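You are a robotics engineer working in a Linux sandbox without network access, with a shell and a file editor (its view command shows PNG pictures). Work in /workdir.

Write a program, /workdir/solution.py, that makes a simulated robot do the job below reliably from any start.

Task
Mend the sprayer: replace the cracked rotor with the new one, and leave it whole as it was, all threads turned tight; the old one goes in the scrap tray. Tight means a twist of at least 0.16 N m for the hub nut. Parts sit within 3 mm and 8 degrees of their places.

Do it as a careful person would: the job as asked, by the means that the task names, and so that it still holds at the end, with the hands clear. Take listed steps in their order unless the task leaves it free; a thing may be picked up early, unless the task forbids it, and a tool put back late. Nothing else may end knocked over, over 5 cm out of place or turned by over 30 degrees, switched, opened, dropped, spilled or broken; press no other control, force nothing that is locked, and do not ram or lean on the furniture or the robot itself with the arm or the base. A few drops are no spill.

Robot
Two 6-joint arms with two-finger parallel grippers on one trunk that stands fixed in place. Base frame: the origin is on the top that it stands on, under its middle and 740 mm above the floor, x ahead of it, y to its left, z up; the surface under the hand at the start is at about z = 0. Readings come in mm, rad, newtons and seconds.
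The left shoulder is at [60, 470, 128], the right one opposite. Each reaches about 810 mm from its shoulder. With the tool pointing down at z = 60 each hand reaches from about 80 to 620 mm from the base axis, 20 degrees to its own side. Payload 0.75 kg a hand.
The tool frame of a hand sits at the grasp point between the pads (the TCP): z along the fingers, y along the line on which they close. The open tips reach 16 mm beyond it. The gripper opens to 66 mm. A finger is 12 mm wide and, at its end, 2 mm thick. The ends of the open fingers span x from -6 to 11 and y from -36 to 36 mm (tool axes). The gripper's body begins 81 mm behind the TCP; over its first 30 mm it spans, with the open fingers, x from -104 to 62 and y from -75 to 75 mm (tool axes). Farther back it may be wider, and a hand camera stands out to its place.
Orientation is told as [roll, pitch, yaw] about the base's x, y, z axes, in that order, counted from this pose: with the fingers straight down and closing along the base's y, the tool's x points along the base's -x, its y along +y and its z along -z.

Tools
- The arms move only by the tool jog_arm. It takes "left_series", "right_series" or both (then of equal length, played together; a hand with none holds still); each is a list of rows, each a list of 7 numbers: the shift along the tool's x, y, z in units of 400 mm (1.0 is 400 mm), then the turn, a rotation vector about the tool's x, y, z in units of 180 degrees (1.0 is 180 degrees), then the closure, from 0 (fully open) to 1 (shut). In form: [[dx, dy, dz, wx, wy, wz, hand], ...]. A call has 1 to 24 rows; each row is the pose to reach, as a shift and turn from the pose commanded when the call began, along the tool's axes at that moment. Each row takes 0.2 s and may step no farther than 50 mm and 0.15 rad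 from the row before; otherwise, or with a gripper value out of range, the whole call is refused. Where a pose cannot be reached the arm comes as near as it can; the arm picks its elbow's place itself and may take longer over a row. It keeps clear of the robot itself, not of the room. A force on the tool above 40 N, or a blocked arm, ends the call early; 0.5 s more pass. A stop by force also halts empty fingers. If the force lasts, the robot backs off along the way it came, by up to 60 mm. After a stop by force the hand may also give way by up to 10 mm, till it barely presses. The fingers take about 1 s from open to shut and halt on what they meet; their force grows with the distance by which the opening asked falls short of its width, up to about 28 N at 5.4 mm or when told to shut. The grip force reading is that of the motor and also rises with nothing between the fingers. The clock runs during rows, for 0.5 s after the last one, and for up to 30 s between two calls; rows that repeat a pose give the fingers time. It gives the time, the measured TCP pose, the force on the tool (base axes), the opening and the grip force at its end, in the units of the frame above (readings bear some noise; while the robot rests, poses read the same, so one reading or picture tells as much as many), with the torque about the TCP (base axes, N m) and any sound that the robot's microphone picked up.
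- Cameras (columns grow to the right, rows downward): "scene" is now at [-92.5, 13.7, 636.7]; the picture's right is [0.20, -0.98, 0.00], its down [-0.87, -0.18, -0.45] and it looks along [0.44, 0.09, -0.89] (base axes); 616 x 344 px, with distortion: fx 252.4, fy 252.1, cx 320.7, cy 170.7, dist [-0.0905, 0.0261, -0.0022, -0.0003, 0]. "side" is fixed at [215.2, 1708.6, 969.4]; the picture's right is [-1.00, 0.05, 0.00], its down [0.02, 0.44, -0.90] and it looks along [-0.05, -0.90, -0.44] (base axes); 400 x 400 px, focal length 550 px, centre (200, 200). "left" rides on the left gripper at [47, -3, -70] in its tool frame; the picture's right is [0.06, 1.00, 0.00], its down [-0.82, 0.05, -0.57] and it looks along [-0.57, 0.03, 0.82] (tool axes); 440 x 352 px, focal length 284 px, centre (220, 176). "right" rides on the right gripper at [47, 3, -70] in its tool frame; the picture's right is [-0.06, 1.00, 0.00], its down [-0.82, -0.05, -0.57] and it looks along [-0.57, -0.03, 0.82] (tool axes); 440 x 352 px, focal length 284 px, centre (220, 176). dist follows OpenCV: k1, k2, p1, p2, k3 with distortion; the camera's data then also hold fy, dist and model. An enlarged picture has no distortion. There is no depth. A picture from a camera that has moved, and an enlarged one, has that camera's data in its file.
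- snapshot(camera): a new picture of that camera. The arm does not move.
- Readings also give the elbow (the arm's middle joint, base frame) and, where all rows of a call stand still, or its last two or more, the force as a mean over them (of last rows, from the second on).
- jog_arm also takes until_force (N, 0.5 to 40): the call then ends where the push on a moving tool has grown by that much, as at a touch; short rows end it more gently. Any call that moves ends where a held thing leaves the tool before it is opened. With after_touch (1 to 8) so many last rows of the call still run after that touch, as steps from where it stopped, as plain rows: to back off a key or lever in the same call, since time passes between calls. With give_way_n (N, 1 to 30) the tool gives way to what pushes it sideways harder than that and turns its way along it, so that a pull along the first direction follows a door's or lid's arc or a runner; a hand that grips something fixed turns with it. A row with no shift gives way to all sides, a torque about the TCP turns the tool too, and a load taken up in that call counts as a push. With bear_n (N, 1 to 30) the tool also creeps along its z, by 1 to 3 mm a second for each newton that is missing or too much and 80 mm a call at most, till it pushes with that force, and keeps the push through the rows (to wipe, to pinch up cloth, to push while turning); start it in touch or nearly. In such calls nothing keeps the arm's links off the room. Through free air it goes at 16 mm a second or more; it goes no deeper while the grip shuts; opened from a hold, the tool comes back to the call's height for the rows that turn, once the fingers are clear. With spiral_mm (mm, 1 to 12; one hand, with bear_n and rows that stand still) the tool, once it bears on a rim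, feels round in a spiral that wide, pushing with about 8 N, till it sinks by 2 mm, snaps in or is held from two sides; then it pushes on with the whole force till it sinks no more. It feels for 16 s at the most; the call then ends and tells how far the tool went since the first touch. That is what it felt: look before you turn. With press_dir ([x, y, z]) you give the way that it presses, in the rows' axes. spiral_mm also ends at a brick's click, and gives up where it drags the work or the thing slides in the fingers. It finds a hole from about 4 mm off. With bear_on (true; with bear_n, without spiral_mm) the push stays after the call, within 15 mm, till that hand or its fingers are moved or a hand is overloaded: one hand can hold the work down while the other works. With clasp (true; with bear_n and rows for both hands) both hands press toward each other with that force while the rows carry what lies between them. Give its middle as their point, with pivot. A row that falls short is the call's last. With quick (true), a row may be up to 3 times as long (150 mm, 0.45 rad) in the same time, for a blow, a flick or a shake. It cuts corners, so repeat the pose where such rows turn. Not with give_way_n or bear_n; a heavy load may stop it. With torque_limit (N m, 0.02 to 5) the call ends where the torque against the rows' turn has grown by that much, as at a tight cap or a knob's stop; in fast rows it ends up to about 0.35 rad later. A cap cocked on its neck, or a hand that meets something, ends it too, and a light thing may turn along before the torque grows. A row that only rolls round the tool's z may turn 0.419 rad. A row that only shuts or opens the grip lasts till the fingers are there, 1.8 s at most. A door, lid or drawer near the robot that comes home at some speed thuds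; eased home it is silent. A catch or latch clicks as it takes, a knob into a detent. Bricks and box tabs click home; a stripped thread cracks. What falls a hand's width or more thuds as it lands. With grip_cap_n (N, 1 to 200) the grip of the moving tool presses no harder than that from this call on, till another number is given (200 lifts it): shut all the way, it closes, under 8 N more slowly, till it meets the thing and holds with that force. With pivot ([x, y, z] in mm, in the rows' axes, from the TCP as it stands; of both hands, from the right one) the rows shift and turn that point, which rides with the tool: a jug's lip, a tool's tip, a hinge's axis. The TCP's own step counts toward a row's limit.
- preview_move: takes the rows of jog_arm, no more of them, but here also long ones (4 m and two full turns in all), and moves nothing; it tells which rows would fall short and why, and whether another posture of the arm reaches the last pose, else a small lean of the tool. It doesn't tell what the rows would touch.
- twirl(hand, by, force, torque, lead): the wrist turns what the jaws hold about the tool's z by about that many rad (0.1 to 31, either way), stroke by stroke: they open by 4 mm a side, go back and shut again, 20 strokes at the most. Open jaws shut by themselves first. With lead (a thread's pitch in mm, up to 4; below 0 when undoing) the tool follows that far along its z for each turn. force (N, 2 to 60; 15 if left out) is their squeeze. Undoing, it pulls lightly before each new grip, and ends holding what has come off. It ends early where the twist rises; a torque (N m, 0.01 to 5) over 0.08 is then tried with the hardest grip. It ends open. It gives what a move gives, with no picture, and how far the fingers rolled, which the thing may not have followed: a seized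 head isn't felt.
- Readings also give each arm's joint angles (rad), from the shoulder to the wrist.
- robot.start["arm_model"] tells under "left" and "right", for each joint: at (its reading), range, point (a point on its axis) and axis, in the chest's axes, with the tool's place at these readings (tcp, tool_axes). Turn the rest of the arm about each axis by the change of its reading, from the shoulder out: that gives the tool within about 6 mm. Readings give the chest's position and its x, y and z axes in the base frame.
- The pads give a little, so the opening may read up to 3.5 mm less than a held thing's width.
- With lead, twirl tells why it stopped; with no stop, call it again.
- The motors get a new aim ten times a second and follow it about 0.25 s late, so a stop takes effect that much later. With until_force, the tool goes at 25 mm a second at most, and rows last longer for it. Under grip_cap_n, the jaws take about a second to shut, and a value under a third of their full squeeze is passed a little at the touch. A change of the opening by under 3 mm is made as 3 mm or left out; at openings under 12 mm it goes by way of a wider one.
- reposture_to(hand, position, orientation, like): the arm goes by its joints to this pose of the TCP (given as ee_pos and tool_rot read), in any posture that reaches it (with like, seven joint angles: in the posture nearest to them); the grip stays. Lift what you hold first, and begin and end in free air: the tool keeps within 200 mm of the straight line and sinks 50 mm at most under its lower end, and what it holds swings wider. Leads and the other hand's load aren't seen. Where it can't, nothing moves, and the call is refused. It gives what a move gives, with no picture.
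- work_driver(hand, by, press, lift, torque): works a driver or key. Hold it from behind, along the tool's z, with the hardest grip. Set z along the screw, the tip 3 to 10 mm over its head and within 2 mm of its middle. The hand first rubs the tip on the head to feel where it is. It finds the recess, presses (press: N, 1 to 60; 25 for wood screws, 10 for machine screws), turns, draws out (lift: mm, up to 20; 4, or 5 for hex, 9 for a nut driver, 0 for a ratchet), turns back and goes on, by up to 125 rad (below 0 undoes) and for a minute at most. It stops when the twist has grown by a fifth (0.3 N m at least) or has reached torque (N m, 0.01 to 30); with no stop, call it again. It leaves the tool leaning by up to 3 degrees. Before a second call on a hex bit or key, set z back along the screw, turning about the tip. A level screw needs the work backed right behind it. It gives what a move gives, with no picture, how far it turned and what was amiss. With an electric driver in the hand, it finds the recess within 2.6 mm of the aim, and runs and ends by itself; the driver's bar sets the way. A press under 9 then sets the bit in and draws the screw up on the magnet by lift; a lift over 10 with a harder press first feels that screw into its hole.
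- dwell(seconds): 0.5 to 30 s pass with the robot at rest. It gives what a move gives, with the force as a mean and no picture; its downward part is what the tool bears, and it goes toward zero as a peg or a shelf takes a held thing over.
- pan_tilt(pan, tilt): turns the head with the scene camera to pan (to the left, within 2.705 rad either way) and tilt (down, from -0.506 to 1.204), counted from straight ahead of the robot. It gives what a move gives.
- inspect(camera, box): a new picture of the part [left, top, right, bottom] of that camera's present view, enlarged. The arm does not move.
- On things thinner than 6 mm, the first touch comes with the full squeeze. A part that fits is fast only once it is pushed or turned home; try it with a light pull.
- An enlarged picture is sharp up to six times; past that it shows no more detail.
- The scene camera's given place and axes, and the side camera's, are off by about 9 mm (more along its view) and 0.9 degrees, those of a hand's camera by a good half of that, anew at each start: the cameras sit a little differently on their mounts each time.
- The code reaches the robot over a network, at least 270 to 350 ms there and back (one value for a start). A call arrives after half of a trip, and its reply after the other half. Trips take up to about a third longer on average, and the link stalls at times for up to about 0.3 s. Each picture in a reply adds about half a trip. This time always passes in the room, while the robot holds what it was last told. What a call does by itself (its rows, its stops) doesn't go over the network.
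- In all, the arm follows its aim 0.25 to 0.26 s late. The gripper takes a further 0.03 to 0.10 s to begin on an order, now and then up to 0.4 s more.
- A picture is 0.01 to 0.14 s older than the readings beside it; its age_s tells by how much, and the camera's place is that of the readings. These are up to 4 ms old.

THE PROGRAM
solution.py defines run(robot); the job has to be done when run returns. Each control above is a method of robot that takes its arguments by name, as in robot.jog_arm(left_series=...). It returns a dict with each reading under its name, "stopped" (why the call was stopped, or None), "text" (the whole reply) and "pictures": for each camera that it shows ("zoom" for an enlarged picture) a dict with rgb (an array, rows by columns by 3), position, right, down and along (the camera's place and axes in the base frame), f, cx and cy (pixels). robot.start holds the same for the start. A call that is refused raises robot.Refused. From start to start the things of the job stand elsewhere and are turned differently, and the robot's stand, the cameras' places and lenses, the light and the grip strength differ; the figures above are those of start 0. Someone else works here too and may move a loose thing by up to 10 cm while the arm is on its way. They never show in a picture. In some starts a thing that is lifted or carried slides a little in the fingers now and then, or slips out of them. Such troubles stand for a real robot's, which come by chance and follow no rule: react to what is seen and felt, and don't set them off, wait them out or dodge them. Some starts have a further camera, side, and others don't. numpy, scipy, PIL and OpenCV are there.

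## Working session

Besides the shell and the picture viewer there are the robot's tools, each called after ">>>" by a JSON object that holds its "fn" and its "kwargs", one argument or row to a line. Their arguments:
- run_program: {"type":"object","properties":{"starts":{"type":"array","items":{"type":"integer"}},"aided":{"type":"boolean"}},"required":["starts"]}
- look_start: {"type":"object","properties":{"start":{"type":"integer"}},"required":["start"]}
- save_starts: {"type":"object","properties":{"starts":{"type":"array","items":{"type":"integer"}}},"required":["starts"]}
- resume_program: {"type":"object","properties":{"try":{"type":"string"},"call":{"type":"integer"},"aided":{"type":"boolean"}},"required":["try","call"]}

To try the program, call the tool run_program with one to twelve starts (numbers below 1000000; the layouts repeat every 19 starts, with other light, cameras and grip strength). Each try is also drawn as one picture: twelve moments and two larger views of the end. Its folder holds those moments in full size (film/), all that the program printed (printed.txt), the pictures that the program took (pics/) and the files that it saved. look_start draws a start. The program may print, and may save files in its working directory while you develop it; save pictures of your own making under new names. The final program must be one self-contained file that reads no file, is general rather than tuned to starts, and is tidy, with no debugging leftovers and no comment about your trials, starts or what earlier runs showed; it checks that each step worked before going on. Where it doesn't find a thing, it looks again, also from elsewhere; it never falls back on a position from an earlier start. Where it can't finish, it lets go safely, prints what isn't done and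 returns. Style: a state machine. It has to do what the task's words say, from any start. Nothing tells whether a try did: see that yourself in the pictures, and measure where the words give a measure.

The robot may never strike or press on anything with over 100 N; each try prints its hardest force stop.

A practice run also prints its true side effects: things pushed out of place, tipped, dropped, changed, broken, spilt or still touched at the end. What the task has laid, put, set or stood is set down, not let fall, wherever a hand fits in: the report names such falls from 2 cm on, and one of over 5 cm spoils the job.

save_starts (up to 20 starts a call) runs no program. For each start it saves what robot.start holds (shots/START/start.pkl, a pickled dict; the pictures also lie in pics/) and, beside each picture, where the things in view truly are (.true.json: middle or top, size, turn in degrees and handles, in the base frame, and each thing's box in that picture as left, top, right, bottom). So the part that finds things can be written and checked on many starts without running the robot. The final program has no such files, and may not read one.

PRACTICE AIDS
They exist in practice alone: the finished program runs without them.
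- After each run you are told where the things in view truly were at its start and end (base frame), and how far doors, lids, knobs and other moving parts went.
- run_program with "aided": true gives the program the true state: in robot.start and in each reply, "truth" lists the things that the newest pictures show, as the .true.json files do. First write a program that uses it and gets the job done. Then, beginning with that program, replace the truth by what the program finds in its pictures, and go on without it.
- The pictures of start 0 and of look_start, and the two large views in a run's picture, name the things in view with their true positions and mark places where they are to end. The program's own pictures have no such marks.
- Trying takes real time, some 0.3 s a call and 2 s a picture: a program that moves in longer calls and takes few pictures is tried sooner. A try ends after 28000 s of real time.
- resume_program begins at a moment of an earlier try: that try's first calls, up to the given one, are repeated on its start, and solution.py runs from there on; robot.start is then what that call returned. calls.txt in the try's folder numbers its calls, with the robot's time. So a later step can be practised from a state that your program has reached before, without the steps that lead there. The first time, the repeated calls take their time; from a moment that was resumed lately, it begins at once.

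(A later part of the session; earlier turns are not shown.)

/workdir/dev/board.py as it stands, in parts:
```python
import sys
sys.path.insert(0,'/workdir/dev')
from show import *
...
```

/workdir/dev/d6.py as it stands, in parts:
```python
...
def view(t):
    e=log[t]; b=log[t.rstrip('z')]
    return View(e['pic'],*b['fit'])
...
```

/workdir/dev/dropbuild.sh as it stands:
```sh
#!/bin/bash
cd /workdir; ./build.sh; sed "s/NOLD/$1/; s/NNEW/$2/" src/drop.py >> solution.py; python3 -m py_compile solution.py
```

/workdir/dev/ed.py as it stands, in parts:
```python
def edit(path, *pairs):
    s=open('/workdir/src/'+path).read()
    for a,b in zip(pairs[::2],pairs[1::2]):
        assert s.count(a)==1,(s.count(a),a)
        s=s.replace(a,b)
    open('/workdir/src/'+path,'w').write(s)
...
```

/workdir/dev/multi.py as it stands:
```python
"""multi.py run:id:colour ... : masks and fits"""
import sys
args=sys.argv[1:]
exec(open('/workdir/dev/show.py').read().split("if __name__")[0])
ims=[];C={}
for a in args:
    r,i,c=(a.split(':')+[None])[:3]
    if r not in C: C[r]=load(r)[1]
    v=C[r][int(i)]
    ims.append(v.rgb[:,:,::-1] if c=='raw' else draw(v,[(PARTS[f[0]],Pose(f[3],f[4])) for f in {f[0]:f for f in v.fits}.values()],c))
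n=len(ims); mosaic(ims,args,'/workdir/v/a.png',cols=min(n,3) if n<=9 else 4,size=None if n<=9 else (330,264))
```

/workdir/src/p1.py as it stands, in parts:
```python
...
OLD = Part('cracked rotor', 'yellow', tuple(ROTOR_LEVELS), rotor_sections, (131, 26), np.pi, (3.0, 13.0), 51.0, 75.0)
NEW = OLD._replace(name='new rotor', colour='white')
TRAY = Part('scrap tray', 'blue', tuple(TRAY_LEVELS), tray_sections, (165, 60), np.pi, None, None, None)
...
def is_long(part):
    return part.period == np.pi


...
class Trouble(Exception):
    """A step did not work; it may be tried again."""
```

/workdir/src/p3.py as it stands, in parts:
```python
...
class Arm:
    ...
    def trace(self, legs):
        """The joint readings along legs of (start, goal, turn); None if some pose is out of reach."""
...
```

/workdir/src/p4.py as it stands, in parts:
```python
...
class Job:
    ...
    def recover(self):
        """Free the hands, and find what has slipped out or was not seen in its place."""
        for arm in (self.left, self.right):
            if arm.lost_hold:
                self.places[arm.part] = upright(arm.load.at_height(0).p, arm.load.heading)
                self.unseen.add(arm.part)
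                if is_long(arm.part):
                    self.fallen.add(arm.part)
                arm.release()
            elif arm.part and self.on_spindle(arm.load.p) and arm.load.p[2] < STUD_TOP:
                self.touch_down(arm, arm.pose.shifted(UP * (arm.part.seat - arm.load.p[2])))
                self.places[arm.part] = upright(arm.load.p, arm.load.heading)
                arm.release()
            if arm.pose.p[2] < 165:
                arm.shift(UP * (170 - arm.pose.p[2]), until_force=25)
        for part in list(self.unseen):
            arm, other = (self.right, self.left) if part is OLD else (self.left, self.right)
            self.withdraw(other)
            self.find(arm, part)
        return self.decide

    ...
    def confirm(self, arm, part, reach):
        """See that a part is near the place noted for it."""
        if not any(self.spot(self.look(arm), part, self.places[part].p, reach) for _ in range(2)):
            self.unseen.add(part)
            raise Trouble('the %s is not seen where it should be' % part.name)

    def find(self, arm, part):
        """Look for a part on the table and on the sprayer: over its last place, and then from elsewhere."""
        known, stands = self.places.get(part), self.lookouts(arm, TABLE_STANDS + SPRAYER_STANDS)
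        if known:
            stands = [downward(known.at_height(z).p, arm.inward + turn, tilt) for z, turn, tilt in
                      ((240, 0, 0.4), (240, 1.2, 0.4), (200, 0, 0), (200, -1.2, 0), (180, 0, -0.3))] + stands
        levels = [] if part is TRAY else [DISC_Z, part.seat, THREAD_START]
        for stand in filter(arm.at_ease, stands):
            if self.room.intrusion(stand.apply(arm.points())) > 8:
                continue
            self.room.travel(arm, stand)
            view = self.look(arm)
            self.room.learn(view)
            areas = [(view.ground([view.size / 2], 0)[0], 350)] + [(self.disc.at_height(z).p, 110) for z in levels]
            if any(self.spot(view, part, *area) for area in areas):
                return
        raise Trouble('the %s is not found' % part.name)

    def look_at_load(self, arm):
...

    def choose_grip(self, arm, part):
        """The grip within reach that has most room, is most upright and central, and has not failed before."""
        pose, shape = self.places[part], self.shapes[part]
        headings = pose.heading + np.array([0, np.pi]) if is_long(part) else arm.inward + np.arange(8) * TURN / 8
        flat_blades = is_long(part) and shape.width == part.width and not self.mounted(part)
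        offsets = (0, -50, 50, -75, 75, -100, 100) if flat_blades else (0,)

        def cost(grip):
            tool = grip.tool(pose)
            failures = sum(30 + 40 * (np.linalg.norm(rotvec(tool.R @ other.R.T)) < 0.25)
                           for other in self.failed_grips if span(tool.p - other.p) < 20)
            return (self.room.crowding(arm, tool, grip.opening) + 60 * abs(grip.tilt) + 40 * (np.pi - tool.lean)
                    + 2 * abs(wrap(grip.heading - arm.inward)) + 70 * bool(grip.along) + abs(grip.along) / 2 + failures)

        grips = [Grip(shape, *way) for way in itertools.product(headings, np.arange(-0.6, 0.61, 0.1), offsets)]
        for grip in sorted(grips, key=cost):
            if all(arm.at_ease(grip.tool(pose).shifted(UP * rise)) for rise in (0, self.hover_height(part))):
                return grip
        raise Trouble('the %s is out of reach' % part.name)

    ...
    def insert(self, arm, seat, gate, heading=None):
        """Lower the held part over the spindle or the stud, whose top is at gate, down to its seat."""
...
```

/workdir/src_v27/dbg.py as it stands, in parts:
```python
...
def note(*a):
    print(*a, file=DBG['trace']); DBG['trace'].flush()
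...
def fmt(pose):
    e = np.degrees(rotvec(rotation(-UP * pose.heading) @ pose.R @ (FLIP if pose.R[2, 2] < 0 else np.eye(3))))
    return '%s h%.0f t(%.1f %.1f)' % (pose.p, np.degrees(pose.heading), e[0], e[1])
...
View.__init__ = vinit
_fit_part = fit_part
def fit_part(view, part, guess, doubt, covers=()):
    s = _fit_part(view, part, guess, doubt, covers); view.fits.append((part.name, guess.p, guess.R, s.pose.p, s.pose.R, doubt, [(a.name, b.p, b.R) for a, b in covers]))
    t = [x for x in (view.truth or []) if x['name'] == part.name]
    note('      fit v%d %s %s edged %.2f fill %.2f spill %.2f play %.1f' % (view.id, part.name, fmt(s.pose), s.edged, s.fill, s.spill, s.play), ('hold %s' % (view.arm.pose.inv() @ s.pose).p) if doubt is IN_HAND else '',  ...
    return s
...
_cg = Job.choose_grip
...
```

```bash
cd /workdir; cat > /tmp/e3.py <<'EOF'
import sys; sys.path.insert(0,'/workdir/dev')
from ed import *
edit('p4.py',
'''                self.unseen.add(arm.part)
                if is_long(arm.part):
                    self.fallen.add(arm.part)
''','''                self.unseen.add(arm.part)
''',
'''        for part in list(self.unseen):
            arm, other = (self.right, self.left) if part is OLD else (self.left, self.right)
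''','''        self.fallen |= self.unseen & {OLD, NEW} - self.done
        for part in list(self.unseen):
            arm, other = (self.right, self.left) if part in (OLD, TRAY) else (self.left, self.right)
''',
'''        raise Trouble('the %s is not found' % part.name)
''','''        self.unseen.add(part)
        raise Trouble('the %s is not found' % part.name)
''')
edit('dbg.py',"def choose_grip(self, arm, part):\n    g = _cg(self, arm, part)\n    note('      grip %s h%.0f tilt %.1f along %d crowding %.0f' % (part.name,",
"def choose_grip(self, arm, part):\n    g = _cg(self, arm, part)\n    note('      grip %s h%.0f tilt %.1f along %d crowding %.0f' % (part.name + kind(g.shape) + ' ' + fmt(self.places[part]),",
"_fit_part = fit_part\n","def kind(p): return '' if p.sections in (rotor_sections, nut_sections, ring_sections, tray_sections) else '/flip' if p.levels[-1] == 22 else '/edge'\n_fit_part = fit_part\n",
"(view.id, part.name, fmt(s.pose)","(view.id, part.name + kind(part), fmt(s.pose)")
EOF
python3 /tmp/e3.py; cat > dev/drops.py <<'EOF'
import sys,glob,re
for r in sys.argv[1:]:
  for d in sorted(glob.glob('/workdir/runs/%s*'%r.replace('/','_start'))):
    print('==',d.split('/')[-1]); true=''; n=0; on=False; k=0; nv=0
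    for l in open(d+'/trace.txt'):
        l=re.sub(r' +',' ',l.strip()).replace('[ ','[').replace(' ]',']')
        m=re.match(r'#(\d+)',l)
        if m: n=int(m.group(1))
        if ' view ' in l: nv+=1
        if l.startswith('FORCED') or 'held thing left' in l:
            print('#%d'%n, 'DROP' if l.startswith('FORCED') else 'SLIP'); on=True; k=0; nv=0
        elif l.startswith('fit v') and 'rotor' in l and 'TRUE' in l: true=l[l.index('TRUE')+5:].replace('.0','')
        elif l.startswith('grip') and on and 'rotor' in l:
            k+=1
            if k<=3: print('   #%d %dv %s | %s'%(n,nv,re.sub(r'(\d)\.\d?(?=[ \])])',r'\1',l[5:].replace('tilt 0.','tilt .').replace('tilt -0.','tilt -.')).replace('crowding','c').replace('cracked rotor','old').replace('new rotor','new'),true)); nv=0
            if k==4: print('   ...')
        elif 'set_down>release' in l and on: print('   #%d set down'%n); on=False
EOF
dev/dropbuild.sh 3 1
```

```text
(no output)
```

>>> {"fn": "run_program", "kwargs": {
  "starts": [102,104,105,106,107,108,110,111],
  "aided": true
}}

```text
start 102: the program ran to its end; ended at 2362 s after 1134 calls; force stops 0; side effects: none; picture: runs/028_start102/film.png
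truly, at the start (base frame, mm): new rotor middle [180.0, 338.0, 11.0], turned -174.0 degrees; thrust ring middle [248.0, 50.0, 103.0], turned -90.0 degrees; hub nut middle [248.0, 50.0, 123.0], turned -90.0 degrees; cracked rotor middle [248.0, 50.0, 86.0], turned -90.0 degrees; wash scrap tray top [187.0, -236.0, 4.0], turned -5.0 degrees; leaflet middle [563.0, 66.0, 133.0], turned -88.0 degrees; scrap tray middle [187.0, -236.0, 18.0], turned -5.0 degrees
truly, at the end (base frame, mm): new rotor middle [180.0, 338.0, 11.0], turned -174.0 degrees; thrust ring middle [120.0, 210.0, 6.0], turned -90.0 degrees; hub nut middle [238.0, 237.0, 14.0], turned -51.0 degrees; cracked rotor middle [112.0, -126.0, 11.0], turned -168.0 degrees; wash scrap tray top [188.0, -252.0, 4.0], turned 0.0 degrees; scrap tray middle [188.0, -252.0, 18.0], turned 0.0 degrees
scrap_old_rotor: the cracked rotor slipped out of the right hand
scrap_old_rotor: the fingers do not get around the cracked rotor
scrap_old_rotor: the fingers do not get around the cracked rotor
scrap_old_rotor: the fingers do not get around the cracked rotor
scrap_old_rotor: the fingers do not get around the cracked rotor
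scrap_old_rotor: the fingers do not get around the cracked rotor
scrap_old_rotor: the fingers do not get around the cracked rotor
scrap_old_rotor: the fingers do not get around the cracked rotor
scrap_old_rotor: the fingers do not get around the cracked rotor
scrap_old_rotor: the fingers do not get around the cracked rotor
scrap_old_rotor: the fingers do not get around the cracked rotor
scrap_old_rotor: the fingers do not get around the cracked rotor
scrap_old_rotor: the fingers do not get around the cracked rotor
Not done: put the cracked rotor in the tray, fit the new rotor, refit the thrust ring, refit and tighten the hub nut.

start 104: the program ran to its end; ended at 1953 s after 770 calls; force stops 0; side effects: wash arm worn was dropped, not set down; picture: runs/028_start104/film.png
truly, at the start (base frame, mm): new rotor middle [389.0, 226.0, 11.0], turned 169.0 degrees; thrust ring middle [398.0, 50.0, 103.0], turned -90.0 degrees; hub nut middle [398.0, 50.0, 123.0], turned -90.0 degrees; cracked rotor middle [398.0, 50.0, 86.0], turned -90.0 degrees; scrap tray middle [469.0, -293.0, 18.0], turned 5.0 degrees; long chime bar middle [108.0, -90.0, 3.0], turned -95.0 degrees; short chime bar middle [48.0, 130.0, 3.0], turned -79.0 degrees
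truly, at the end (base frame, mm): new rotor middle [389.0, 226.0, 11.0], turned 169.0 degrees; thrust ring middle [199.0, 198.0, 6.0], turned -90.0 degrees; hub nut middle [220.0, 97.0, 14.0], turned 117.0 degrees; cracked rotor middle [378.0, -131.0, 26.0], turned -42.0 degrees; wash scrap tray top [469.0, -293.0, 4.0], turned 5.0 degrees; scrap tray middle [469.0, -293.0, 18.0], turned 5.0 degrees; short chime bar middle [48.0, 130.0, 3.0], turned -79.0 degrees; long chime bar middle [108.0, -90.0, 3.0], turned -95.0 degrees
scrap_old_rotor: the cracked rotor slipped out of the right hand
scrap_old_rotor: the cracked rotor slipped out of the right hand
scrap_old_rotor: the cracked rotor slipped out of the right hand
scrap_old_rotor: the fingers do not get around the cracked rotor
scrap_old_rotor: the fingers do not get around the cracked rotor
scrap_old_rotor: the fingers do not get around the cracked rotor
scrap_old_rotor: the fingers do not get around the cracked rotor
scrap_old_rotor: the fingers do not get around the cracked rotor
scrap_old_rotor: the fingers do not get around the cracked rotor
scrap_old_rotor: the fingers do not get around the cracked rotor
scrap_old_rotor: the fingers do not get around the cracked rotor
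scrap_old_rotor: the fingers do not get around the cracked rotor
scrap_old_rotor: the fingers do not get around the cracked rotor
Not done: put the cracked rotor in the tray, fit the new rotor, refit the thrust ring, refit and tighten the hub nut.

start 105: the program ran to its end; ended at 1054 s after 480 calls; force stops 0; side effects: none; picture: runs/028_start105/film.png
truly, at the start (base frame, mm): new rotor middle [46.0, 274.0, 11.0], turned -136.0 degrees; thrust ring middle [198.0, 0.0, 103.0], turned -90.0 degrees; hub nut middle [198.0, 0.0, 123.0], turned -90.0 degrees; cracked rotor middle [198.0, 0.0, 86.0], turned -90.0 degrees; leaflet middle [458.0, 115.0, 133.0], turned -101.0 degrees; scrap tray middle [186.0, -228.0, 18.0], turned 6.0 degrees
truly, at the end (base frame, mm): new rotor middle [75.0, 210.0, 11.0], turned -134.0 degrees; thrust ring middle [264.0, 290.0, 6.0], turned -90.0 degrees; hub nut middle [193.0, 200.0, 14.0], turned -44.0 degrees; cracked rotor middle [189.0, -228.0, 15.0], turned -173.0 degrees; wash scrap tray top [184.0, -227.0, 4.0], turned 7.0 degrees; scrap tray middle [184.0, -227.0, 18.0], turned 7.0 degrees; leaflet middle [458.0, 115.0, 133.0], turned -101.0 degrees
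scrap_old_rotor: the cracked rotor slipped out of the right hand
scrap_old_rotor: the fingers do not get around the cracked rotor
scrap_old_rotor: the cracked rotor slipped out of the right hand
scrap_old_rotor: the cracked rotor slipped out of the right hand
fit_new_rotor: the new rotor slipped out of the left hand
fit_new_rotor: the new rotor has fallen over
fit_new_rotor: the new rotor has fallen over
fit_new_rotor: the new rotor has fallen over
fit_new_rotor: the new rotor has fallen over
fit_new_rotor: the new rotor has fallen over
fit_new_rotor: the new rotor has fallen over
fit_new_rotor: the new rotor has fallen over
fit_new_rotor: the new rotor has fallen over
fit_new_rotor: the new rotor has fallen over
fit_new_rotor: the new rotor has fallen over
fit_new_rotor: the new rotor has fallen over
fit_new_rotor: the new rotor has fallen over
Not done: fit the new rotor, refit the thrust ring, refit and tighten the hub nut.

start 106: the program ran to its end; ended at 1038 s after 562 calls; force stops 0; side effects: none; picture: runs/028_start106/film.png
truly, at the start (base frame, mm): new rotor middle [203.0, 312.0, 11.0], turned 20.0 degrees; thrust ring middle [198.0, 50.0, 103.0], turned -90.0 degrees; hub nut middle [198.0, 50.0, 123.0], turned -90.0 degrees; cracked rotor middle [198.0, 50.0, 86.0], turned -90.0 degrees; leaflet middle [508.0, 55.0, 133.0], turned -92.0 degrees
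truly, at the end (base frame, mm): new rotor middle [199.0, 50.0, 86.0], turned -90.0 degrees; thrust ring middle [198.0, 50.0, 103.0], turned -91.0 degrees; hub nut middle [198.0, 50.0, 123.0], turned -52.0 degrees; cracked rotor middle [57.0, -251.0, 15.0], turned 169.0 degrees; wash scrap tray top [56.0, -248.0, 4.0], turned -10.0 degrees; scrap tray middle [56.0, -248.0, 18.0], turned -10.0 degrees
scrap_old_rotor: the cracked rotor slipped out of the right hand
scrap_old_rotor: the cracked rotor slipped out of the right hand
scrap_old_rotor: the cracked rotor slipped out of the right hand
fit_new_rotor: the new rotor slipped out of the left hand
The hub nut is on its seat, tightened to a reading of 0.43 N m.
The sprayer is mended.

start 107: the program ran to its end; ended at 1028 s after 593 calls; force stops 0; side effects: none; picture: runs/028_start107/film.png
truly, at the start (base frame, mm): new rotor middle [236.0, 333.0, 11.0], turned -157.0 degrees; thrust ring middle [148.0, 50.0, 103.0], turned -90.0 degrees; hub nut middle [148.0, 50.0, 123.0], turned -90.0 degrees; cracked rotor middle [148.0, 50.0, 86.0], turned -90.0 degrees; wash scrap tray top [126.0, -237.0, 4.0], turned 10.0 degrees; leaflet middle [436.0, -37.0, 133.0], turned -88.0 degrees; scrap tray middle [126.0, -237.0, 18.0], turned 10.0 degrees
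truly, at the end (base frame, mm): new rotor middle [148.0, 50.0, 86.0], turned -90.0 degrees; thrust ring middle [148.0, 51.0, 103.0], turned -91.0 degrees; hub nut middle [148.0, 50.0, 123.0], turned -98.0 degrees; cracked rotor middle [124.0, -238.0, 15.0], turned -170.0 degrees; wash scrap tray top [126.0, -240.0, 4.0], turned 9.0 degrees; scrap tray middle [126.0, -240.0, 18.0], turned 9.0 degrees; leaflet middle [437.0, -37.0, 133.0], turned -88.0 degrees
scrap_old_rotor: the cracked rotor slipped out of the right hand
scrap_old_rotor: the cracked rotor slipped out of the right hand
scrap_old_rotor: the cracked rotor slipped out of the right hand
fit_new_rotor: the new rotor slipped out of the left hand
The hub nut is on its seat, tightened to a reading of 0.56 N m.
The sprayer is mended.

start 108: the program ran to its end; ended at 2150 s after 768 calls; force stops 0; side effects: wash arm worn was dropped, not set down; picture: runs/028_start108/film.png
truly, at the start (base frame, mm): new rotor middle [241.0, 342.0, 11.0], turned -156.0 degrees; thrust ring middle [298.0, 50.0, 103.0], turned -90.0 degrees; hub nut middle [298.0, 50.0, 123.0], turned -90.0 degrees; cracked rotor middle [298.0, 50.0, 86.0], turned -90.0 degrees; leaflet middle [566.0, 73.0, 133.0], turned -102.0 degrees; scrap tray middle [199.0, -280.0, 18.0], turned -9.0 degrees; long chime bar middle [8.0, -90.0, 3.0], turned -95.0 degrees
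truly, at the end (base frame, mm): new rotor middle [241.0, 342.0, 11.0], turned -156.0 degrees; thrust ring middle [148.0, 198.0, 6.0], turned -89.0 degrees; hub nut middle [307.0, 236.0, 14.0], turned -52.0 degrees; cracked rotor middle [241.0, 36.0, 86.0], turned -121.0 degrees; wash scrap tray top [197.0, -290.0, 4.0], turned -7.0 degrees; scrap tray middle [197.0, -290.0, 18.0], turned -7.0 degrees
scrap_old_rotor: the cracked rotor slipped out of the right hand
scrap_old_rotor: the cracked rotor slipped out of the right hand
scrap_old_rotor: the cracked rotor slipped out of the right hand
scrap_old_rotor: the fingers do not get around the cracked rotor
scrap_old_rotor: the fingers do not get around the cracked rotor
scrap_old_rotor: the fingers do not get around the cracked rotor
scrap_old_rotor: the fingers do not get around the cracked rotor
scrap_old_rotor: the fingers do not get around the cracked rotor
scrap_old_rotor: the fingers do not get around the cracked rotor
scrap_old_rotor: the fingers do not get around the cracked rotor
scrap_old_rotor: the fingers do not get around the cracked rotor
scrap_old_rotor: the fingers do not get around the cracked rotor
scrap_old_rotor: the fingers do not get around the cracked rotor
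Not done: put the cracked rotor in the tray, fit the new rotor, refit the thrust ring, refit and tighten the hub nut.

start 110: the program ran to its end; ended at 1442 s after 672 calls; force stops 0; side effects: none; picture: runs/028_start110/film.png
truly, at the start (base frame, mm): new rotor middle [294.0, 335.0, 11.0], turned 102.0 degrees; thrust ring middle [298.0, 50.0, 103.0], turned -90.0 degrees; hub nut middle [298.0, 50.0, 123.0], turned -90.0 degrees; cracked rotor middle [298.0, 50.0, 86.0], turned -90.0 degrees; scrap tray middle [219.0, -228.0, 18.0], turned 14.0 degrees; leaflet middle [557.0, 55.0, 133.0], turned -103.0 degrees; long chime bar middle [8.0, -90.0, 3.0], turned -95.0 degrees
truly, at the end (base frame, mm): new rotor middle [299.0, 50.0, 86.0], turned 90.0 degrees; thrust ring middle [299.0, 49.0, 103.0], turned -91.0 degrees; hub nut middle [298.0, 50.0, 123.0], turned -106.0 degrees; cracked rotor middle [213.0, -230.0, 15.0], turned 15.0 degrees; wash scrap tray top [219.0, -230.0, 4.0], turned 14.0 degrees; scrap tray middle [219.0, -230.0, 18.0], turned 14.0 degrees
scrap_old_rotor: the cracked rotor slipped out of the right hand
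scrap_old_rotor: the cracked rotor slipped out of the right hand
scrap_old_rotor: the fingers do not get around the cracked rotor
scrap_old_rotor: the cracked rotor is not found
scrap_old_rotor: the fingers do not get around the cracked rotor
scrap_old_rotor: the cracked rotor slipped out of the right hand
fit_new_rotor: the new rotor slipped out of the left hand
The hub nut is on its seat, tightened to a reading of 0.46 N m.
The sprayer is mended.

start 111: the program ran to its end; ended at 683 s after 385 calls; force stops 0; side effects: none; picture: runs/028_start111/film.png
truly, at the start (base frame, mm): new rotor middle [88.0, 242.0, 11.0], turned 25.0 degrees; thrust ring middle [198.0, 50.0, 103.0], turned -90.0 degrees; hub nut middle [198.0, 50.0, 123.0], turned -90.0 degrees; cracked rotor middle [198.0, 50.0, 86.0], turned -90.0 degrees; leaflet middle [481.0, 93.0, 133.0], turned -92.0 degrees; scrap tray middle [83.0, -260.0, 18.0], turned -20.0 degrees
truly, at the end (base frame, mm): new rotor middle [105.0, 249.0, 11.0], turned -135.0 degrees; thrust ring middle [256.0, 356.0, 6.0], turned -91.0 degrees; hub nut middle [276.0, 244.0, 14.0], turned 134.0 degrees; cracked rotor middle [87.0, -271.0, 15.0], turned 157.0 degrees; scrap tray middle [80.0, -268.0, 18.0], turned -23.0 degrees; leaflet middle [481.0, 93.0, 133.0], turned -92.0 degrees
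scrap_old_rotor: the cracked rotor slipped out of the right hand
scrap_old_rotor: the cracked rotor slipped out of the right hand
scrap_old_rotor: the cracked rotor slipped out of the right hand
fit_new_rotor: the new rotor slipped out of the left hand
fit_new_rotor: the new rotor has fallen over
fit_new_rotor: the new rotor has fallen over
fit_new_rotor: the new rotor has fallen over
fit_new_rotor: the new rotor has fallen over
fit_new_rotor: the new rotor has fallen over
fit_new_rotor: the new rotor has fallen over
fit_new_rotor: the new rotor has fallen over
fit_new_rotor: the new rotor has fallen over
fit_new_rotor: the new rotor has fallen over
fit_new_rotor: the new rotor has fallen over
fit_new_rotor: the new rotor has fallen over
fit_new_rotor: the new rotor has fallen over
Not done: fit the new rotor, refit the thrust ring, refit and tighten the hub nut.
```

```bash
cd /workdir; python3 dev/drops.py 028/102 028/104 028/108 028/110 028/105 028/111 | cut -c1-170
```

```text
== 028_start102
#180 DROP
   #189 2v old/flip [135 -98 0] h9 t(8 0) h9 tilt -.0 along 0 c 3 | [138, -110, 14] y-170 t7
   #195 2v old [115 -107 -0] h11 t(0 -0) h11 tilt .3 along 0 c 36 | [112, -125, 11] y-169 t0
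   #207 3v old [112 -109 0] h11 t(0 -0) h191 tilt -.5 along 0 c 18 | [112, -125, 11] y-169 t0
   ...
== 028_start104
#171 DROP
   #178 2v old [325 -118 8] h-76 t(-0 5) h-76 tilt .3 along 0 c 0 | [315, -114, 21] y-76 t4
#197 DROP
   #207 2v old/flip [572 -93 -0] h73 t(1 0) h253 tilt .4 along 0 c 100 | [564, -89, 11] y-107 t0
#230 DROP
   #240 2v old/edge [390 -133 0] h139 t(-7 5) h139 tilt -.0 along 0 c 19 | [378, -131, 26] y-42 t90
   #246 2v old/edge [390 -132 1] h138 t(-7 0) h318 tilt -.0 along 0 c 15 | [378, -131, 26] y-42 t90
   #258 3v old/edge [391 -134 0] h139 t(-7 5) h319 tilt .1 along 0 c 17 | [378, -131, 26] y-42 t90
   ...
== 028_start108
#183 DROP
   #192 3v old/flip [123 -78 0] h110 t(7 1) h290 tilt .2 along 0 c 3 | [125, -73, 11] y-70 t0
#214 DROP
   #224 3v old [282 -156 0] h20 t(12 -0) h20 tilt -.0 along 0 c 36 | [284, -155, 11] y-159 t180
#240 DROP
   #247 2v old/edge [247 32 52] h56 t(-15 -4) h56 tilt -.0 along 0 c 0 | [241, 36, 86] y-121 t90
   #258 3v old/edge [243 34 52] h57 t(-11 -3) h57 tilt -.0 along 0 c 0 | [241, 36, 86] y-121 t90
   #265 2v old/edge [244 30 71] h61 t(-7 5) h61 tilt -.4 along 0 c 0 | [241, 36, 86] y-121 t90
   ...
== 028_start110
#180 DROP
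   #187 2v old [138 -112 21] h90 t(5 8) h90 tilt -.0 along 0 c 0 | [148, -111, 33] y-88 t10
   #193 2v old [85 -99 21] h90 t(-4 9) h90 tilt -.0 along 0 c 103 | [92, -98, 31] y-90 t9
   #202 2v old [57 -91 19] h88 t(-2 8) h88 tilt -.0 along 0 c 102 | [65, -91, 29] y-91 t8
#220 DROP
   #227 2v old/flip [107 -58 0] h119 t(-4 -7) h299 tilt .2 along 0 c 5 | [130, -57, 26] y-57 t90
   #232 1v old/edge [119 -66 0] h123 t(11 -1) h303 tilt .2 along 0 c 13 | [130, -57, 26] y-57 t90
   #240 2v old/edge [114 -68 0] h125 t(10 2) h305 tilt .3 along 0 c 1 | [130, -57, 26] y-57 t90
   ...
#386 DROP
   #394 2v old [221 -199 36] h127 t(1 0) h127 tilt -.0 along 0 c 0 | [231, -199, 46] y-52 t0
   #424 set down
#452 DROP
   #459 2v new [191 197 1] h58 t(-2 0) h238 tilt -.0 along 0 c 18 | [199, 200, 11] y59 t0
== 028_start105
#163 DROP
   #174 3v old/edge [195 -250 7] h11 t(11 -6) h11 tilt -.0 along 0 c 0 | [198, -257, 30] y10 t90
   #185 3v old/edge [200 -259 9] h9 t(-4 -8) h189 tilt -.0 along 0 c 0 | [198, -257, 30] y10 t90
   #194 3v old/edge [195 -256 0] h10 t(-2 -3) h190 tilt -.1 along 0 c 0 | [198, -257, 30] y10 t90
   ...
#279 DROP
   #287 2v old [93 -180 25] h113 t(9 3) h113 tilt -.0 along 0 c 10 | [100, -174, 46] y-67 t0
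#306 DROP
   #313 2v old [210 -240 3] h3 t(1 1) h3 tilt -.0 along 0 c 0 | [212, -239, 15] y-177 t0
   #323 3v old [211 -237 3] h4 t(-0 -0) h4 tilt .3 along 0 c 0 | [212, -239, 15] y-177 t0
   #333 3v old [210 -238 2] h4 t(-0 -0) h4 tilt -.0 along -50 c 0 | [212, -239, 15] y-177 t0
   #362 set down
#393 DROP
   #410 6v new/edge [65 107 2] h103 t(4 10) h283 tilt -.4 along 0 c 0 | [65, 109, 11] y-82 t180
   #416 2v new/edge [66 107 4] h102 t(4 7) h102 tilt .5 along 0 c 0 | [65, 109, 11] y-82 t180
   #421 1v new/flip [60 108 2] h98 t(-0 0) h278 tilt -.0 along -75 c 0 | [65, 109, 11] y-82 t180
   #474 set down
== 028_start111
#194 DROP
   #201 2v old [114 -137 0] h128 t(18 -3) h128 tilt -.0 along 0 c 69 | [117, -138, 11] y-52 t180
#222 DROP
   #233 2v old/flip [142 -45 13] h117 t(12 0) h117 tilt -.0 along -50 c 49 | [144, -48, 25] y-62 t180
#255 DROP
   #262 2v old [100 -216 41] h44 t(4 -1) h44 tilt -.0 along 0 c 0 | [99, -222, 46] y-136 t178
   #286 set down
#312 DROP
   #321 3v new/edge [21 140 0] h127 t(-9 4) h307 tilt -.0 along 0 c 100 | [14, 134, 13] y-53 t176
   #327 1v new/flip [18 137 2] h127 t(-4 2) h307 tilt -.0 along 0 c 100 | [14, 134, 13] y-53 t176
   #379 set down
```

```bash
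cd /workdir; cat dev/tr.sh; dev/tr.sh 028/104 240 262 210 | grep -v "old rotor \|cracked rotor \[\|/flip" | cut -c1-190 | head -50
```

```text
#!/bin/bash
# tr.sh RUN from to : compact trace between call numbers
f=$(ls -d /workdir/runs/${1/\//_start}*|head -1)/trace.txt
awk -v a=$2 -v b=$3 '/^#/{n=substr($1,2)+0} n>=a&&n<=b' $f | grep -v '^#[0-9]*   view' | sed -E 's/array//g; s/ +/ /g; s/\[ /[/g; s/>travel>follow/>T/; s/the commanded pose.*//; s/stopped in row/STOP/; s/\((left|right) hand\): //' | awk '{ if ($4 ~ />/) { n=split($4,p,">"); if (n>3) $4=p[1]">"p[n-1]">"p[n] } print }' | cut -c1-${4:-170}
 fit v54 scrap tray [476.8 -298.6 -7.8] h5 t(-0.2 0.0) edged 0.89 fill 1.00 spill 0.05 play 0.6 TRUE [469.0, -293.0, 18.0] y5.0 t0
 grip cracked rotor/edge [390.9 -133.2 0. ] h139 t(-7.7 5.0) h139 tilt -0.0 along 0 crowding 19
#241 467s r scrap_old_rotor>release>grip n2 | [478.9 -299.5 239.3] h90 t(0.4 22.5) f[-2.4 -0.8 -0.3] mz0.00 o65.5 q7 -1.05
#242 469s r scrap_old_rotor>approach>T n10 | [384.5 -133.4 142.6] h139 t(-7.5 5.3) f[1.4 1.1 2.2] mz0.00 o65.5 q7 -1.45
 fit v55 cracked rotor/edge [389.3 -121.3 -26.5] h135 t(-14.3 -20.1) edged 0.70 fill 0.98 spill 0.08 play 0.9 TRUE [378.0, -131.0, 26.0] y-42.0 t90
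 fit v55 cracked rotor/edge [397.5 -126.5 8.8] h139 t(-14.5 1.5) edged 0.57 fill 0.89 spill 0.06 play 1.2 TRUE [378.0, -131.0, 26.0] y-42.0 t90
 fit v55 cracked rotor/edge [389.8 -59. 11. ] h-3 t(-2.3 -4.1) edged 0.32 fill 0.68 spill 0.44 play 2.0 TRUE [378.0, -131.0, 26.0] y-42.0 t90
 fit v55 cracked rotor/edge [383.6 -51.7 8.3] h2 t(4.5 3.0) edged 0.12 fill 0.59 spill 0.40 play 2.4 TRUE [378.0, -131.0, 26.0] y-42.0 t90
 fit v55 cracked rotor/edge [445.9 -72.3 29.3] h13 t(-17.9 9.9) edged 0.32 fill 0.65 spill 0.39 play 0.8 TRUE [378.0, -131.0, 26.0] y-42.0 t90
 fit v55 cracked rotor/edge [427.9 -67.1 21.9] h3 t(-9.3 -7.8) edged 0.18 fill 0.69 spill 0.42 play 1.6 TRUE [378.0, -131.0, 26.0] y-42.0 t90
 fit v55 cracked rotor/edge [448.5 -72.9 33.7] h13 t(-2.7 23.1) edged 0.42 fill 0.65 spill 0.45 play 0.8 TRUE [378.0, -131.0, 26.0] y-42.0 t90
 fit v55 cracked rotor/edge [449.7 -74.2 33.6] h23 t(-1.9 27.6) edged 0.22 fill 0.68 spill 0.37 play 0.6 TRUE [378.0, -131.0, 26.0] y-42.0 t90
#244 477s r scrap_old_rotor>grasp>approach n1 | [383.7 -133.7 141.8] h138 t(-7.5 5.2) f[1.2 1.4 1.4] mz-0.02 o65.5 q7 -1.45
#245 479s r scrap_old_rotor>find>T n6 | [389.2 -133.4 240.2] h159 t(-0.2 22.7) f[-2.1 -2.4 -1.2] mz0.02 o65.5 q7 -1.74
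 fit v56 cracked rotor/edge [390.3 -132.3 1.8] h138 t(-7.6 0.7) edged 0.84 fill 0.97 spill 0.01 play 1.3 TRUE [378.0, -131.0, 26.0] y-42.0 t90
 fit v56 cracked rotor/edge [391.6 -126.6 -1.4] h139 t(-8.4 1.9) edged 0.80 fill 0.94 spill 0.04 play 1.8 TRUE [378.0, -131.0, 26.0] y-42.0 t90
 grip cracked rotor/edge [390.3 -132.3 1.8] h138 t(-7.6 0.7) h318 tilt -0.0 along 0 crowding 15
#247 483s r scrap_old_rotor>release>grip n2 | [389.6 -133.5 240.5] h159 t(-0.2 22.8) f[-1.6 -1. -0.8] mz0.00 o65.5 q7 -1.74
#248 488s r scrap_old_rotor>approach>T n22 | [391.7 -134. 168.4] h25 t(4.2 8.2) f[5.2 6.1 1.4] mz0.01 o65.5 q7 0.40
#249 491s r scrap_old_rotor>approach>T n11 | [391.7 -137.6 139. ] h-41 t(6.5 -0.5) f[4.5 4.6 0.1] mz-0.02 o65.5 q7 1.60
 fit v57 cracked rotor/edge [407.3 -135.8 -31.1] h141 t(-17.6 12.4) edged 0.78 fill 0.97 spill 0.06 play 1.4 TRUE [378.0, -131.0, 26.0] y-42.0 t90
 fit v57 cracked rotor/edge [396.2 -131.8 -10.2] h141 t(-9.0 3.4) edged 0.61 fill 0.99 spill 0.14 play 1.0 TRUE [378.0, -131.0, 26.0] y-42.0 t90
#251 497s r scrap_old_rotor>approach>toward n13 until | [374.7 -139.2 70.2] h-39 t(16.8 -12.9) f[2.9 2.9 -0.6] mz-0.09 o65.5 q7 1.92
#252 498s r scrap_old_rotor>settle>toward n1 | [375.8 -140.1 66. ] h-39 t(17.6 -13.0) f[1.9 2.7 -1.8] mz-0.06 o65.5 q7 1.93
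#253 499s r scrap_old_rotor>settle>toward n1 | [377.7 -142.4 65.5] h-38 t(17.4 -12.8) f[1.7 3.2 0. ] mz-0.03 o65.5 q7 1.91
 fit v58 cracked rotor/edge [390.3 -135.8 0.1] h137 t(1.0 1.5) edged 0.55 fill 0.97 spill 0.11 play 0.4 TRUE [378.0, -131.0, 26.0] y-42.0 t90
 fit v58 cracked rotor/edge [375.2 -123.6 18.3] h141 t(-13.1 2.3) edged 0.42 fill 0.90 spill 0.11 play 0.5 TRUE [378.0, -131.0, 26.0] y-42.0 t90
 fit v58 cracked rotor/edge [391.5 -146.5 8.4] h142 t(11.9 -6.9) edged 0.31 fill 0.85 spill 0.11 play 1.2 TRUE [378.0, -131.0, 26.0] y-42.0 t90
 fit v58 cracked rotor/edge [399.3 -144.7 12.7] h141 t(0.8 -10.1) edged 0.36 fill 0.86 spill 0.18 play 1.3 TRUE [378.0, -131.0, 26.0] y-42.0 t90
 fit v58 cracked rotor/edge [385.8 -133.3 7.8] h139 t(-1.7 -3.8) edged 0.63 fill 0.96 spill 0.05 play 0.4 TRUE [378.0, -131.0, 26.0] y-42.0 t90
 fit v58 cracked rotor/edge [392.7 -139. 2.2] h140 t(10.7 -3.2) edged 0.51 fill 0.92 spill 0.07 play 1.4 TRUE [378.0, -131.0, 26.0] y-42.0 t90
 fit v58 cracked rotor/edge [433.7 -180.5 5. ] h148 t(4.8 -17.1) edged 0.23 fill 0.86 spill 0.19 play 0.9 TRUE [378.0, -131.0, 26.0] y-42.0 t90
 fit v58 cracked rotor/edge [432. -172.1 8.3] h144 t(-5.5 -20.9) edged 0.31 fill 0.89 spill 0.08 play 0.4 TRUE [378.0, -131.0, 26.0] y-42.0 t90
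#255 509s r scrap_old_rotor>grasp>approach n8 | [378. -146.4 134.9] h-38 t(16.8 -12.9) f[0.1 0. -2.6] mz0.01 o65.5 q7 1.81
#256 514s r scrap_old_rotor>find>T n22 | [392. -139.2 212.2] h84 t(5.8 7.9) f[-5.1 -4.7 -3.1] mz-0.03 o65.5 q7 -0.59
#257 518s r scrap_old_rotor>find>T n13 | [402. -133.2 243.9] h158 t(-0.7 22.6) f[3.5 4.8 1.6] mz-0.01 o65.5 q7 -1.76
 fit v59 cracked rotor/edge [390.7 -134. -7.6] h139 t(-7.4 5.3) edged 0.86 fill 0.97 spill 0.04 play 2.0 TRUE [378.0, -131.0, 26.0] y-42.0 t90
 fit v59 cracked rotor/edge [391.9 -128.9 3.9] h139 t(-6.2 3.8) edged 0.83 fill 0.94 spill 0.03 play 1.6 TRUE [378.0, -131.0, 26.0] y-42.0 t90
 grip cracked rotor/edge [391.2 -134.1 0. ] h139 t(-7.4 5.3) h319 tilt 0.1 along 0 crowding 17
#259 521s r scrap_old_rotor>release>grip n2 | [401.9 -133.2 243.9] h158 t(-0.8 22.7) f[3.5 4.8 1.4] mz-0.02 o65.5 q7 -1.76
#260 526s r scrap_old_rotor>approach>T n22 | [391.4 -136.4 175.8] h26 t(4.7 8.1) f[5.8 5.5 1. ] mz0.02 o65.5 q7 0.39
#261 529s r scrap_old_rotor>approach>T n11 | [387.5 -138.6 142.9] h-41 t(7.1 0.5) f[5.6 4. 0.7] mz0.02 o65.5 q7 1.58
 fit v60 cracked rotor/edge [402.4 -135.4 -4.9] h140 t(-11.9 22.4) edged 0.64 fill 0.90 spill 0.04 play 1.3 TRUE [378.0, -131.0, 26.0] y-42.0 t90
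 fit v60 cracked rotor/edge [388.6 -132.2 1.2] h140 t(-2.7 -0.7) edged 0.59 fill 0.98 spill 0.23 play 0.9 TRUE [378.0, -131.0, 26.0] y-42.0 t90
 fit v60 cracked rotor/edge [392.6 -139.5 -20.2] h136 t(7.4 8.7) edged 0.65 fill 0.97 spill 0.03 play 1.1 TRUE [378.0, -131.0, 26.0] y-42.0 t90
 fit v60 cracked rotor/edge [397.8 -142.6 -7.2] h140 t(10.4 -4.4) edged 0.63 fill 0.89 spill 0.08 play 1.8 TRUE [378.0, -131.0, 26.0] y-42.0 t90
 fit v60 cracked rotor/edge [363.1 -110. 22. ] h136 t(-2.8 9.9) edged 0.58 fill 0.94 spill 0.15 play 0.9 TRUE [378.0, -131.0, 26.0] y-42.0 t90
 fit v60 cracked rotor/edge [354.9 -98.2 12.2] h136 t(1.3 6.9) edged 0.57 fill 0.97 spill 0.29 play 2.9 TRUE [378.0, -131.0, 26.0] y-42.0 t90
 fit v60 cracked rotor/edge [412.5 -165.8 7.7] h146 t(10.4 -23.5) edged 0.59 fill 0.86 spill 0.02 play 2.4 TRUE [378.0, -131.0, 26.0] y-42.0 t90
 fit v60 cracked rotor/edge [419.1 -164.4 6.1] h146 t(9.2 -25.2) edged 0.54 fill 0.87 spill 0.03 play 2.4 TRUE [378.0, -131.0, 26.0] y-42.0 t90
```

```bash
cd /workdir; dev/tr.sh 028/102 189 222 210 | grep -v "/edge\|/flip" | cut -c1-190 | head -50
```

```text
 fit v42 scrap tray [189.7 -227.9 -7.7] h175 t(0.0 -0.6) edged 0.80 fill 0.97 spill 0.08 play 0.7 TRUE [187.0, -236.0, 18.0] y-5.0 t0
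#190 341s r scrap_old_rotor>release>grip n2 | [193.1 -242.3 240.9] h90 t(-0.0 22.2) f[0.7 3.5 2.2] mz-0.05 o66.1 q7 -0.39
#191 345s r scrap_old_rotor>approach>T n16 | [141.6 -100.2 128.3] h9 t(9.5 0.5) f[-0.2 0.9 2.4] mz-0.02 o66.1 q7 1.16
 fit v43 cracked rotor [146.8 -90.9 4.1] h12 t(5.6 -17.0) edged 0.56 fill 0.87 spill 0.13 play 0.5 TRUE [138.0, -110.0, 14.0] y-170.0 t7
 fit v43 cracked rotor [141.2 -91.5 4.6] h10 t(7.9 1.2) edged 0.98 fill 1.00 spill 0.00 play 0.3 TRUE [138.0, -110.0, 14.0] y-170.0 t7
#193 353s r scrap_old_rotor>approach>toward n13 until | [147.8 -96.6 51.5] h10 t(7.8 0.7) f[0.1 0.1 2. ] mz0.01 o66.1 q7 1.13
 fit v44 cracked rotor [143.4 -90.9 -2.1] h9 t(5.1 0.4) edged 0.11 fill 0.61 spill 0.39 play 0.9 TRUE [112.0, -125.0, 11.0] y-169.0 t0
 fit v44 cracked rotor [115.5 -107.2 -0.1] h11 t(0.4 -0.1) edged 0.98 fill 0.99 spill 0.00 play 0.2 TRUE [112.0, -125.0, 11.0] y-169.0 t0
#195 360s r scrap_old_rotor>grasp>approach n8 | [146.1 -101.9 115.2] h10 t(6.4 1.7) f[0.2 0.3 -2.6] mz-0.05 o66.1 q7 1.14
 grip cracked rotor [115.5 -107.2 -0. ] h11 t(0.4 -0.1) h11 tilt 0.3 along 0 crowding 36
#196 361s r scrap_old_rotor>release>grip n2 | [146.1 -101.5 115.6] h10 t(6.5 1.7) f[-0.4 -0.4 -3. ] mz0.03 o66.1 q7 1.14
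#197 362s r scrap_old_rotor>approach>T n3 | [119.1 -105.7 127. ] h12 t(1.1 16.5) f[-1.8 -3.3 0.5] mz-0.04 o66.1 q7 1.03
 fit v45 cracked rotor [113.6 -110.6 -1.2] h11 t(1.4 0.1) edged 0.94 fill 1.00 spill 0.00 play 0.4 TRUE [112.0, -125.0, 11.0] y-169.0 t0
#199 369s r scrap_old_rotor>approach>toward n14 until | [122.9 -107.1 49.9] h11 t(1.8 16.7) f[0.4 0.7 1.6] mz0.06 o66.1 q7 0.95
#200 370s r scrap_old_rotor>settle>toward n1 | [120.9 -109.7 45.3] h11 t(1.6 17.2) f[-0.3 -0.9 0.7] mz0.04 o66.1 q7 0.94
#201 371s r scrap_old_rotor>settle>toward n1 | [120.9 -109.8 44.9] h11 t(1.4 17.4) f[0.4 0.9 0.4] mz0.04 o66.1 q7 0.94
#202 372s r scrap_old_rotor>settle>toward n1 | [120. -111.6 43.8] h11 t(1.2 17.5) f[1.6 2. 1.4] mz0.05 o66.1 q7 0.94
 fit v46 cracked rotor [112.3 -109.5 -1.2] h11 t(0.4 -0.7) edged 0.95 fill 0.99 spill 0.00 play 0.2 TRUE [112.0, -125.0, 11.0] y-169.0 t0
#204 376s r scrap_old_rotor>approach>toward n4 until | [117.2 -107.3 28.1] h11 t(1.0 16.7) f[-0.2 1. 0. ] mz0.02 o66.1 q7 0.95 STOP 4 the force on the tool changed by as muc
#205 377s r scrap_old_rotor>settle>toward n1 until | [117.4 -107.2 28. ] h11 t(0.9 16.6) f[0.3 -2. 11.5] mz-0.04 o66.1 q7 0.96
 fit v47 cracked rotor [112.2 -109.2 -1. ] h11 t(0.4 -0.1) edged 0.97 fill 0.99 spill 0.00 play 0.1 TRUE [112.0, -125.0, 11.0] y-169.0 t0
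#207 382s r scrap_old_rotor>grasp>approach n10 | [114.5 -110.2 116.1] h12 t(-0.3 17.3) f[1. -0.3 -1.6] mz-0.04 o66.1 q7 1.04
 grip cracked rotor [112. -109.2 0. ] h11 t(0.4 -0.1) h191 tilt -0.5 along 0 crowding 18
#208 384s r scrap_old_rotor>release>grip n2 | [114.5 -110.2 116.5] h12 t(-0.3 17.3) f[-0.8 0.9 -2.7] mz-0.06 o66.1 q7 1.04
#209 385s r scrap_old_rotor>approach>T n2 | [156. -108.7 123.1] h12 t(0.4 16.8) f[-1.6 -3.4 -0.6] mz-0.06 o66.1 q7 0.95
#210 390s r scrap_old_rotor>approach>T n22 | [158.7 -107. 124.4] h131 t(-1.0 -13.2) f[-0.3 0.3 -0.7] mz-0.03 o66.1 q7 -1.14
#211 393s r scrap_old_rotor>approach>T n11 | [157.6 -108.4 128. ] h-169 t(-1.3 -28.1) f[-1.6 -3.4 -1.6] mz0.00 o66.1 q7 -2.28
#212 394s r scrap_old_rotor>approach>T n2 | [114.6 -106. 123.4] h-168 t(-0.7 -28.2) f[2. 4. 0.] mz0.07 o66.1 q7 -2.20
 fit v48 cracked rotor [70.4 -125.4 -7.5] h-9 t(-6.3 83.8) edged 0.41 fill 0.57 spill 0.30 play 1.2 TRUE [112.0, -125.0, 11.0] y-169.0 t0
 fit v48 cracked rotor [101.6 -119.7 1.8] h12 t(-1.7 1.6) edged 0.97 fill 0.98 spill 0.00 play 0.7 TRUE [112.0, -125.0, 11.0] y-169.0 t0
#214 402s r scrap_old_rotor>approach>toward n13 until | [107.3 -118.1 57.9] h-169 t(0.3 -29.3) f[0.5 1.2 1.5] mz0.04 o66.1 q7 -2.28
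#215 403s r scrap_old_rotor>settle>toward n1 until | [106.2 -119.7 49.1] h-169 t(1.5 -30.2) f[-0.9 -1.5 0.5] mz0.01 o66.1 q7 -2.28
#216 404s r scrap_old_rotor>settle>toward n1 | [103.3 -119.7 47.9] h-168 t(1.7 -30.3) f[-0.8 -1.9 1.3] mz0.00 o66.1 q7 -2.28
```

```bash
cd /workdir; python3 dev/multi.py 028/102:42:raw 028/102:45:raw 028/102:47:raw 028/104:55:raw 028/104:57:raw 028/104:58:raw; tail -3 runs/028_start102/trace.txt; grep "grip cracked" runs/028_start102/trace.txt | sed 's/  */ /g' | awk '{print $(NF-6),$(NF-4),$(NF-2),$NF}' | tr '\n' ';'
```

```text
disc [250.2  51.8  60.5] h-90 t(0.0 0.0) cpu 418.783769
left [ 0.2  0.4 -0.2 -1.   0.2 -0. ] [2.6 0.1 1. ] [-0.1  0.  -0.2] [ 5.2  3.9 -2.   0. ] [0.97, 0.95, 109.11]
right [-0.7  0.2 -1.8  1.9  0.8 -2.1] [  4.    0.3 -11.7] [-0.3  0.1  0.7] [-12.1   8.6  -5.3   0. ] [0.98, 0.98, 122.46]
h-91 -0.0 0 0;h9 -0.0 0 3;h11 0.3 0 36;h191 -0.5 0 18;h11 -0.0 50 15;h11 0.3 0 38;h11 -0.1 75 21;h11 -0.0 100 47;h191 -0.1 -50 42;h11 -0.0 0 100;h11 -0.0 -50 100;h191 -0.0 -75 37;h11 -0.0 -75 111;h191 -0.0 0 100;h11 -0.0 -100 106;h11 -0.1 75 21;h191 -0.1 -100 49;h11 -0.0 50 11;h191 -0.0 50 100;h11 0.1 0 14;h192 -0.0 50 100;h12 -0.1 0 0;h192 -0.0 50 100;h192 -0.0 100 104;h192 -0.3 50 0;h12 0.2 -50 0;h192 -0.0 100 108;h12 0.2 -75 2;h192 -0.0 100 108;h192 -0.1 0 0;h192 -0.0 100 105;h12 0.5 -100 4;h12 0.3 50 38;h12 -0.0 100 49;h12 -0.4 75 12;h12 0.6 0 71;h192 -0.0 100 105;h192 -0.3 50 0;h192 0.6 0 100;h11 -0.3 100 43;h12 0.6 -50 78;h192 -0.0 100 106;h192 -0.6 100 10;h-3 -0.1 0 0;h192 -0.0 100 105;h192 -0.0 100 103;h193 -0.6 100 0;h12 -0.3 50 1;h192 0.3 -100 44;h191 -0.0 100 107;h192 0.5 -50 100;h191 -0.0 100 107;h12 0.3 -75 9;h192 -0.0 100 107;h12 0.2 -50 0;h192 -0.0 100 107;h12 -0.0 50 9;h12 0.2 75 54;h12 -0.3 -100 108;h12 0.6 0 74;h192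 -0.4 -50 69;
```

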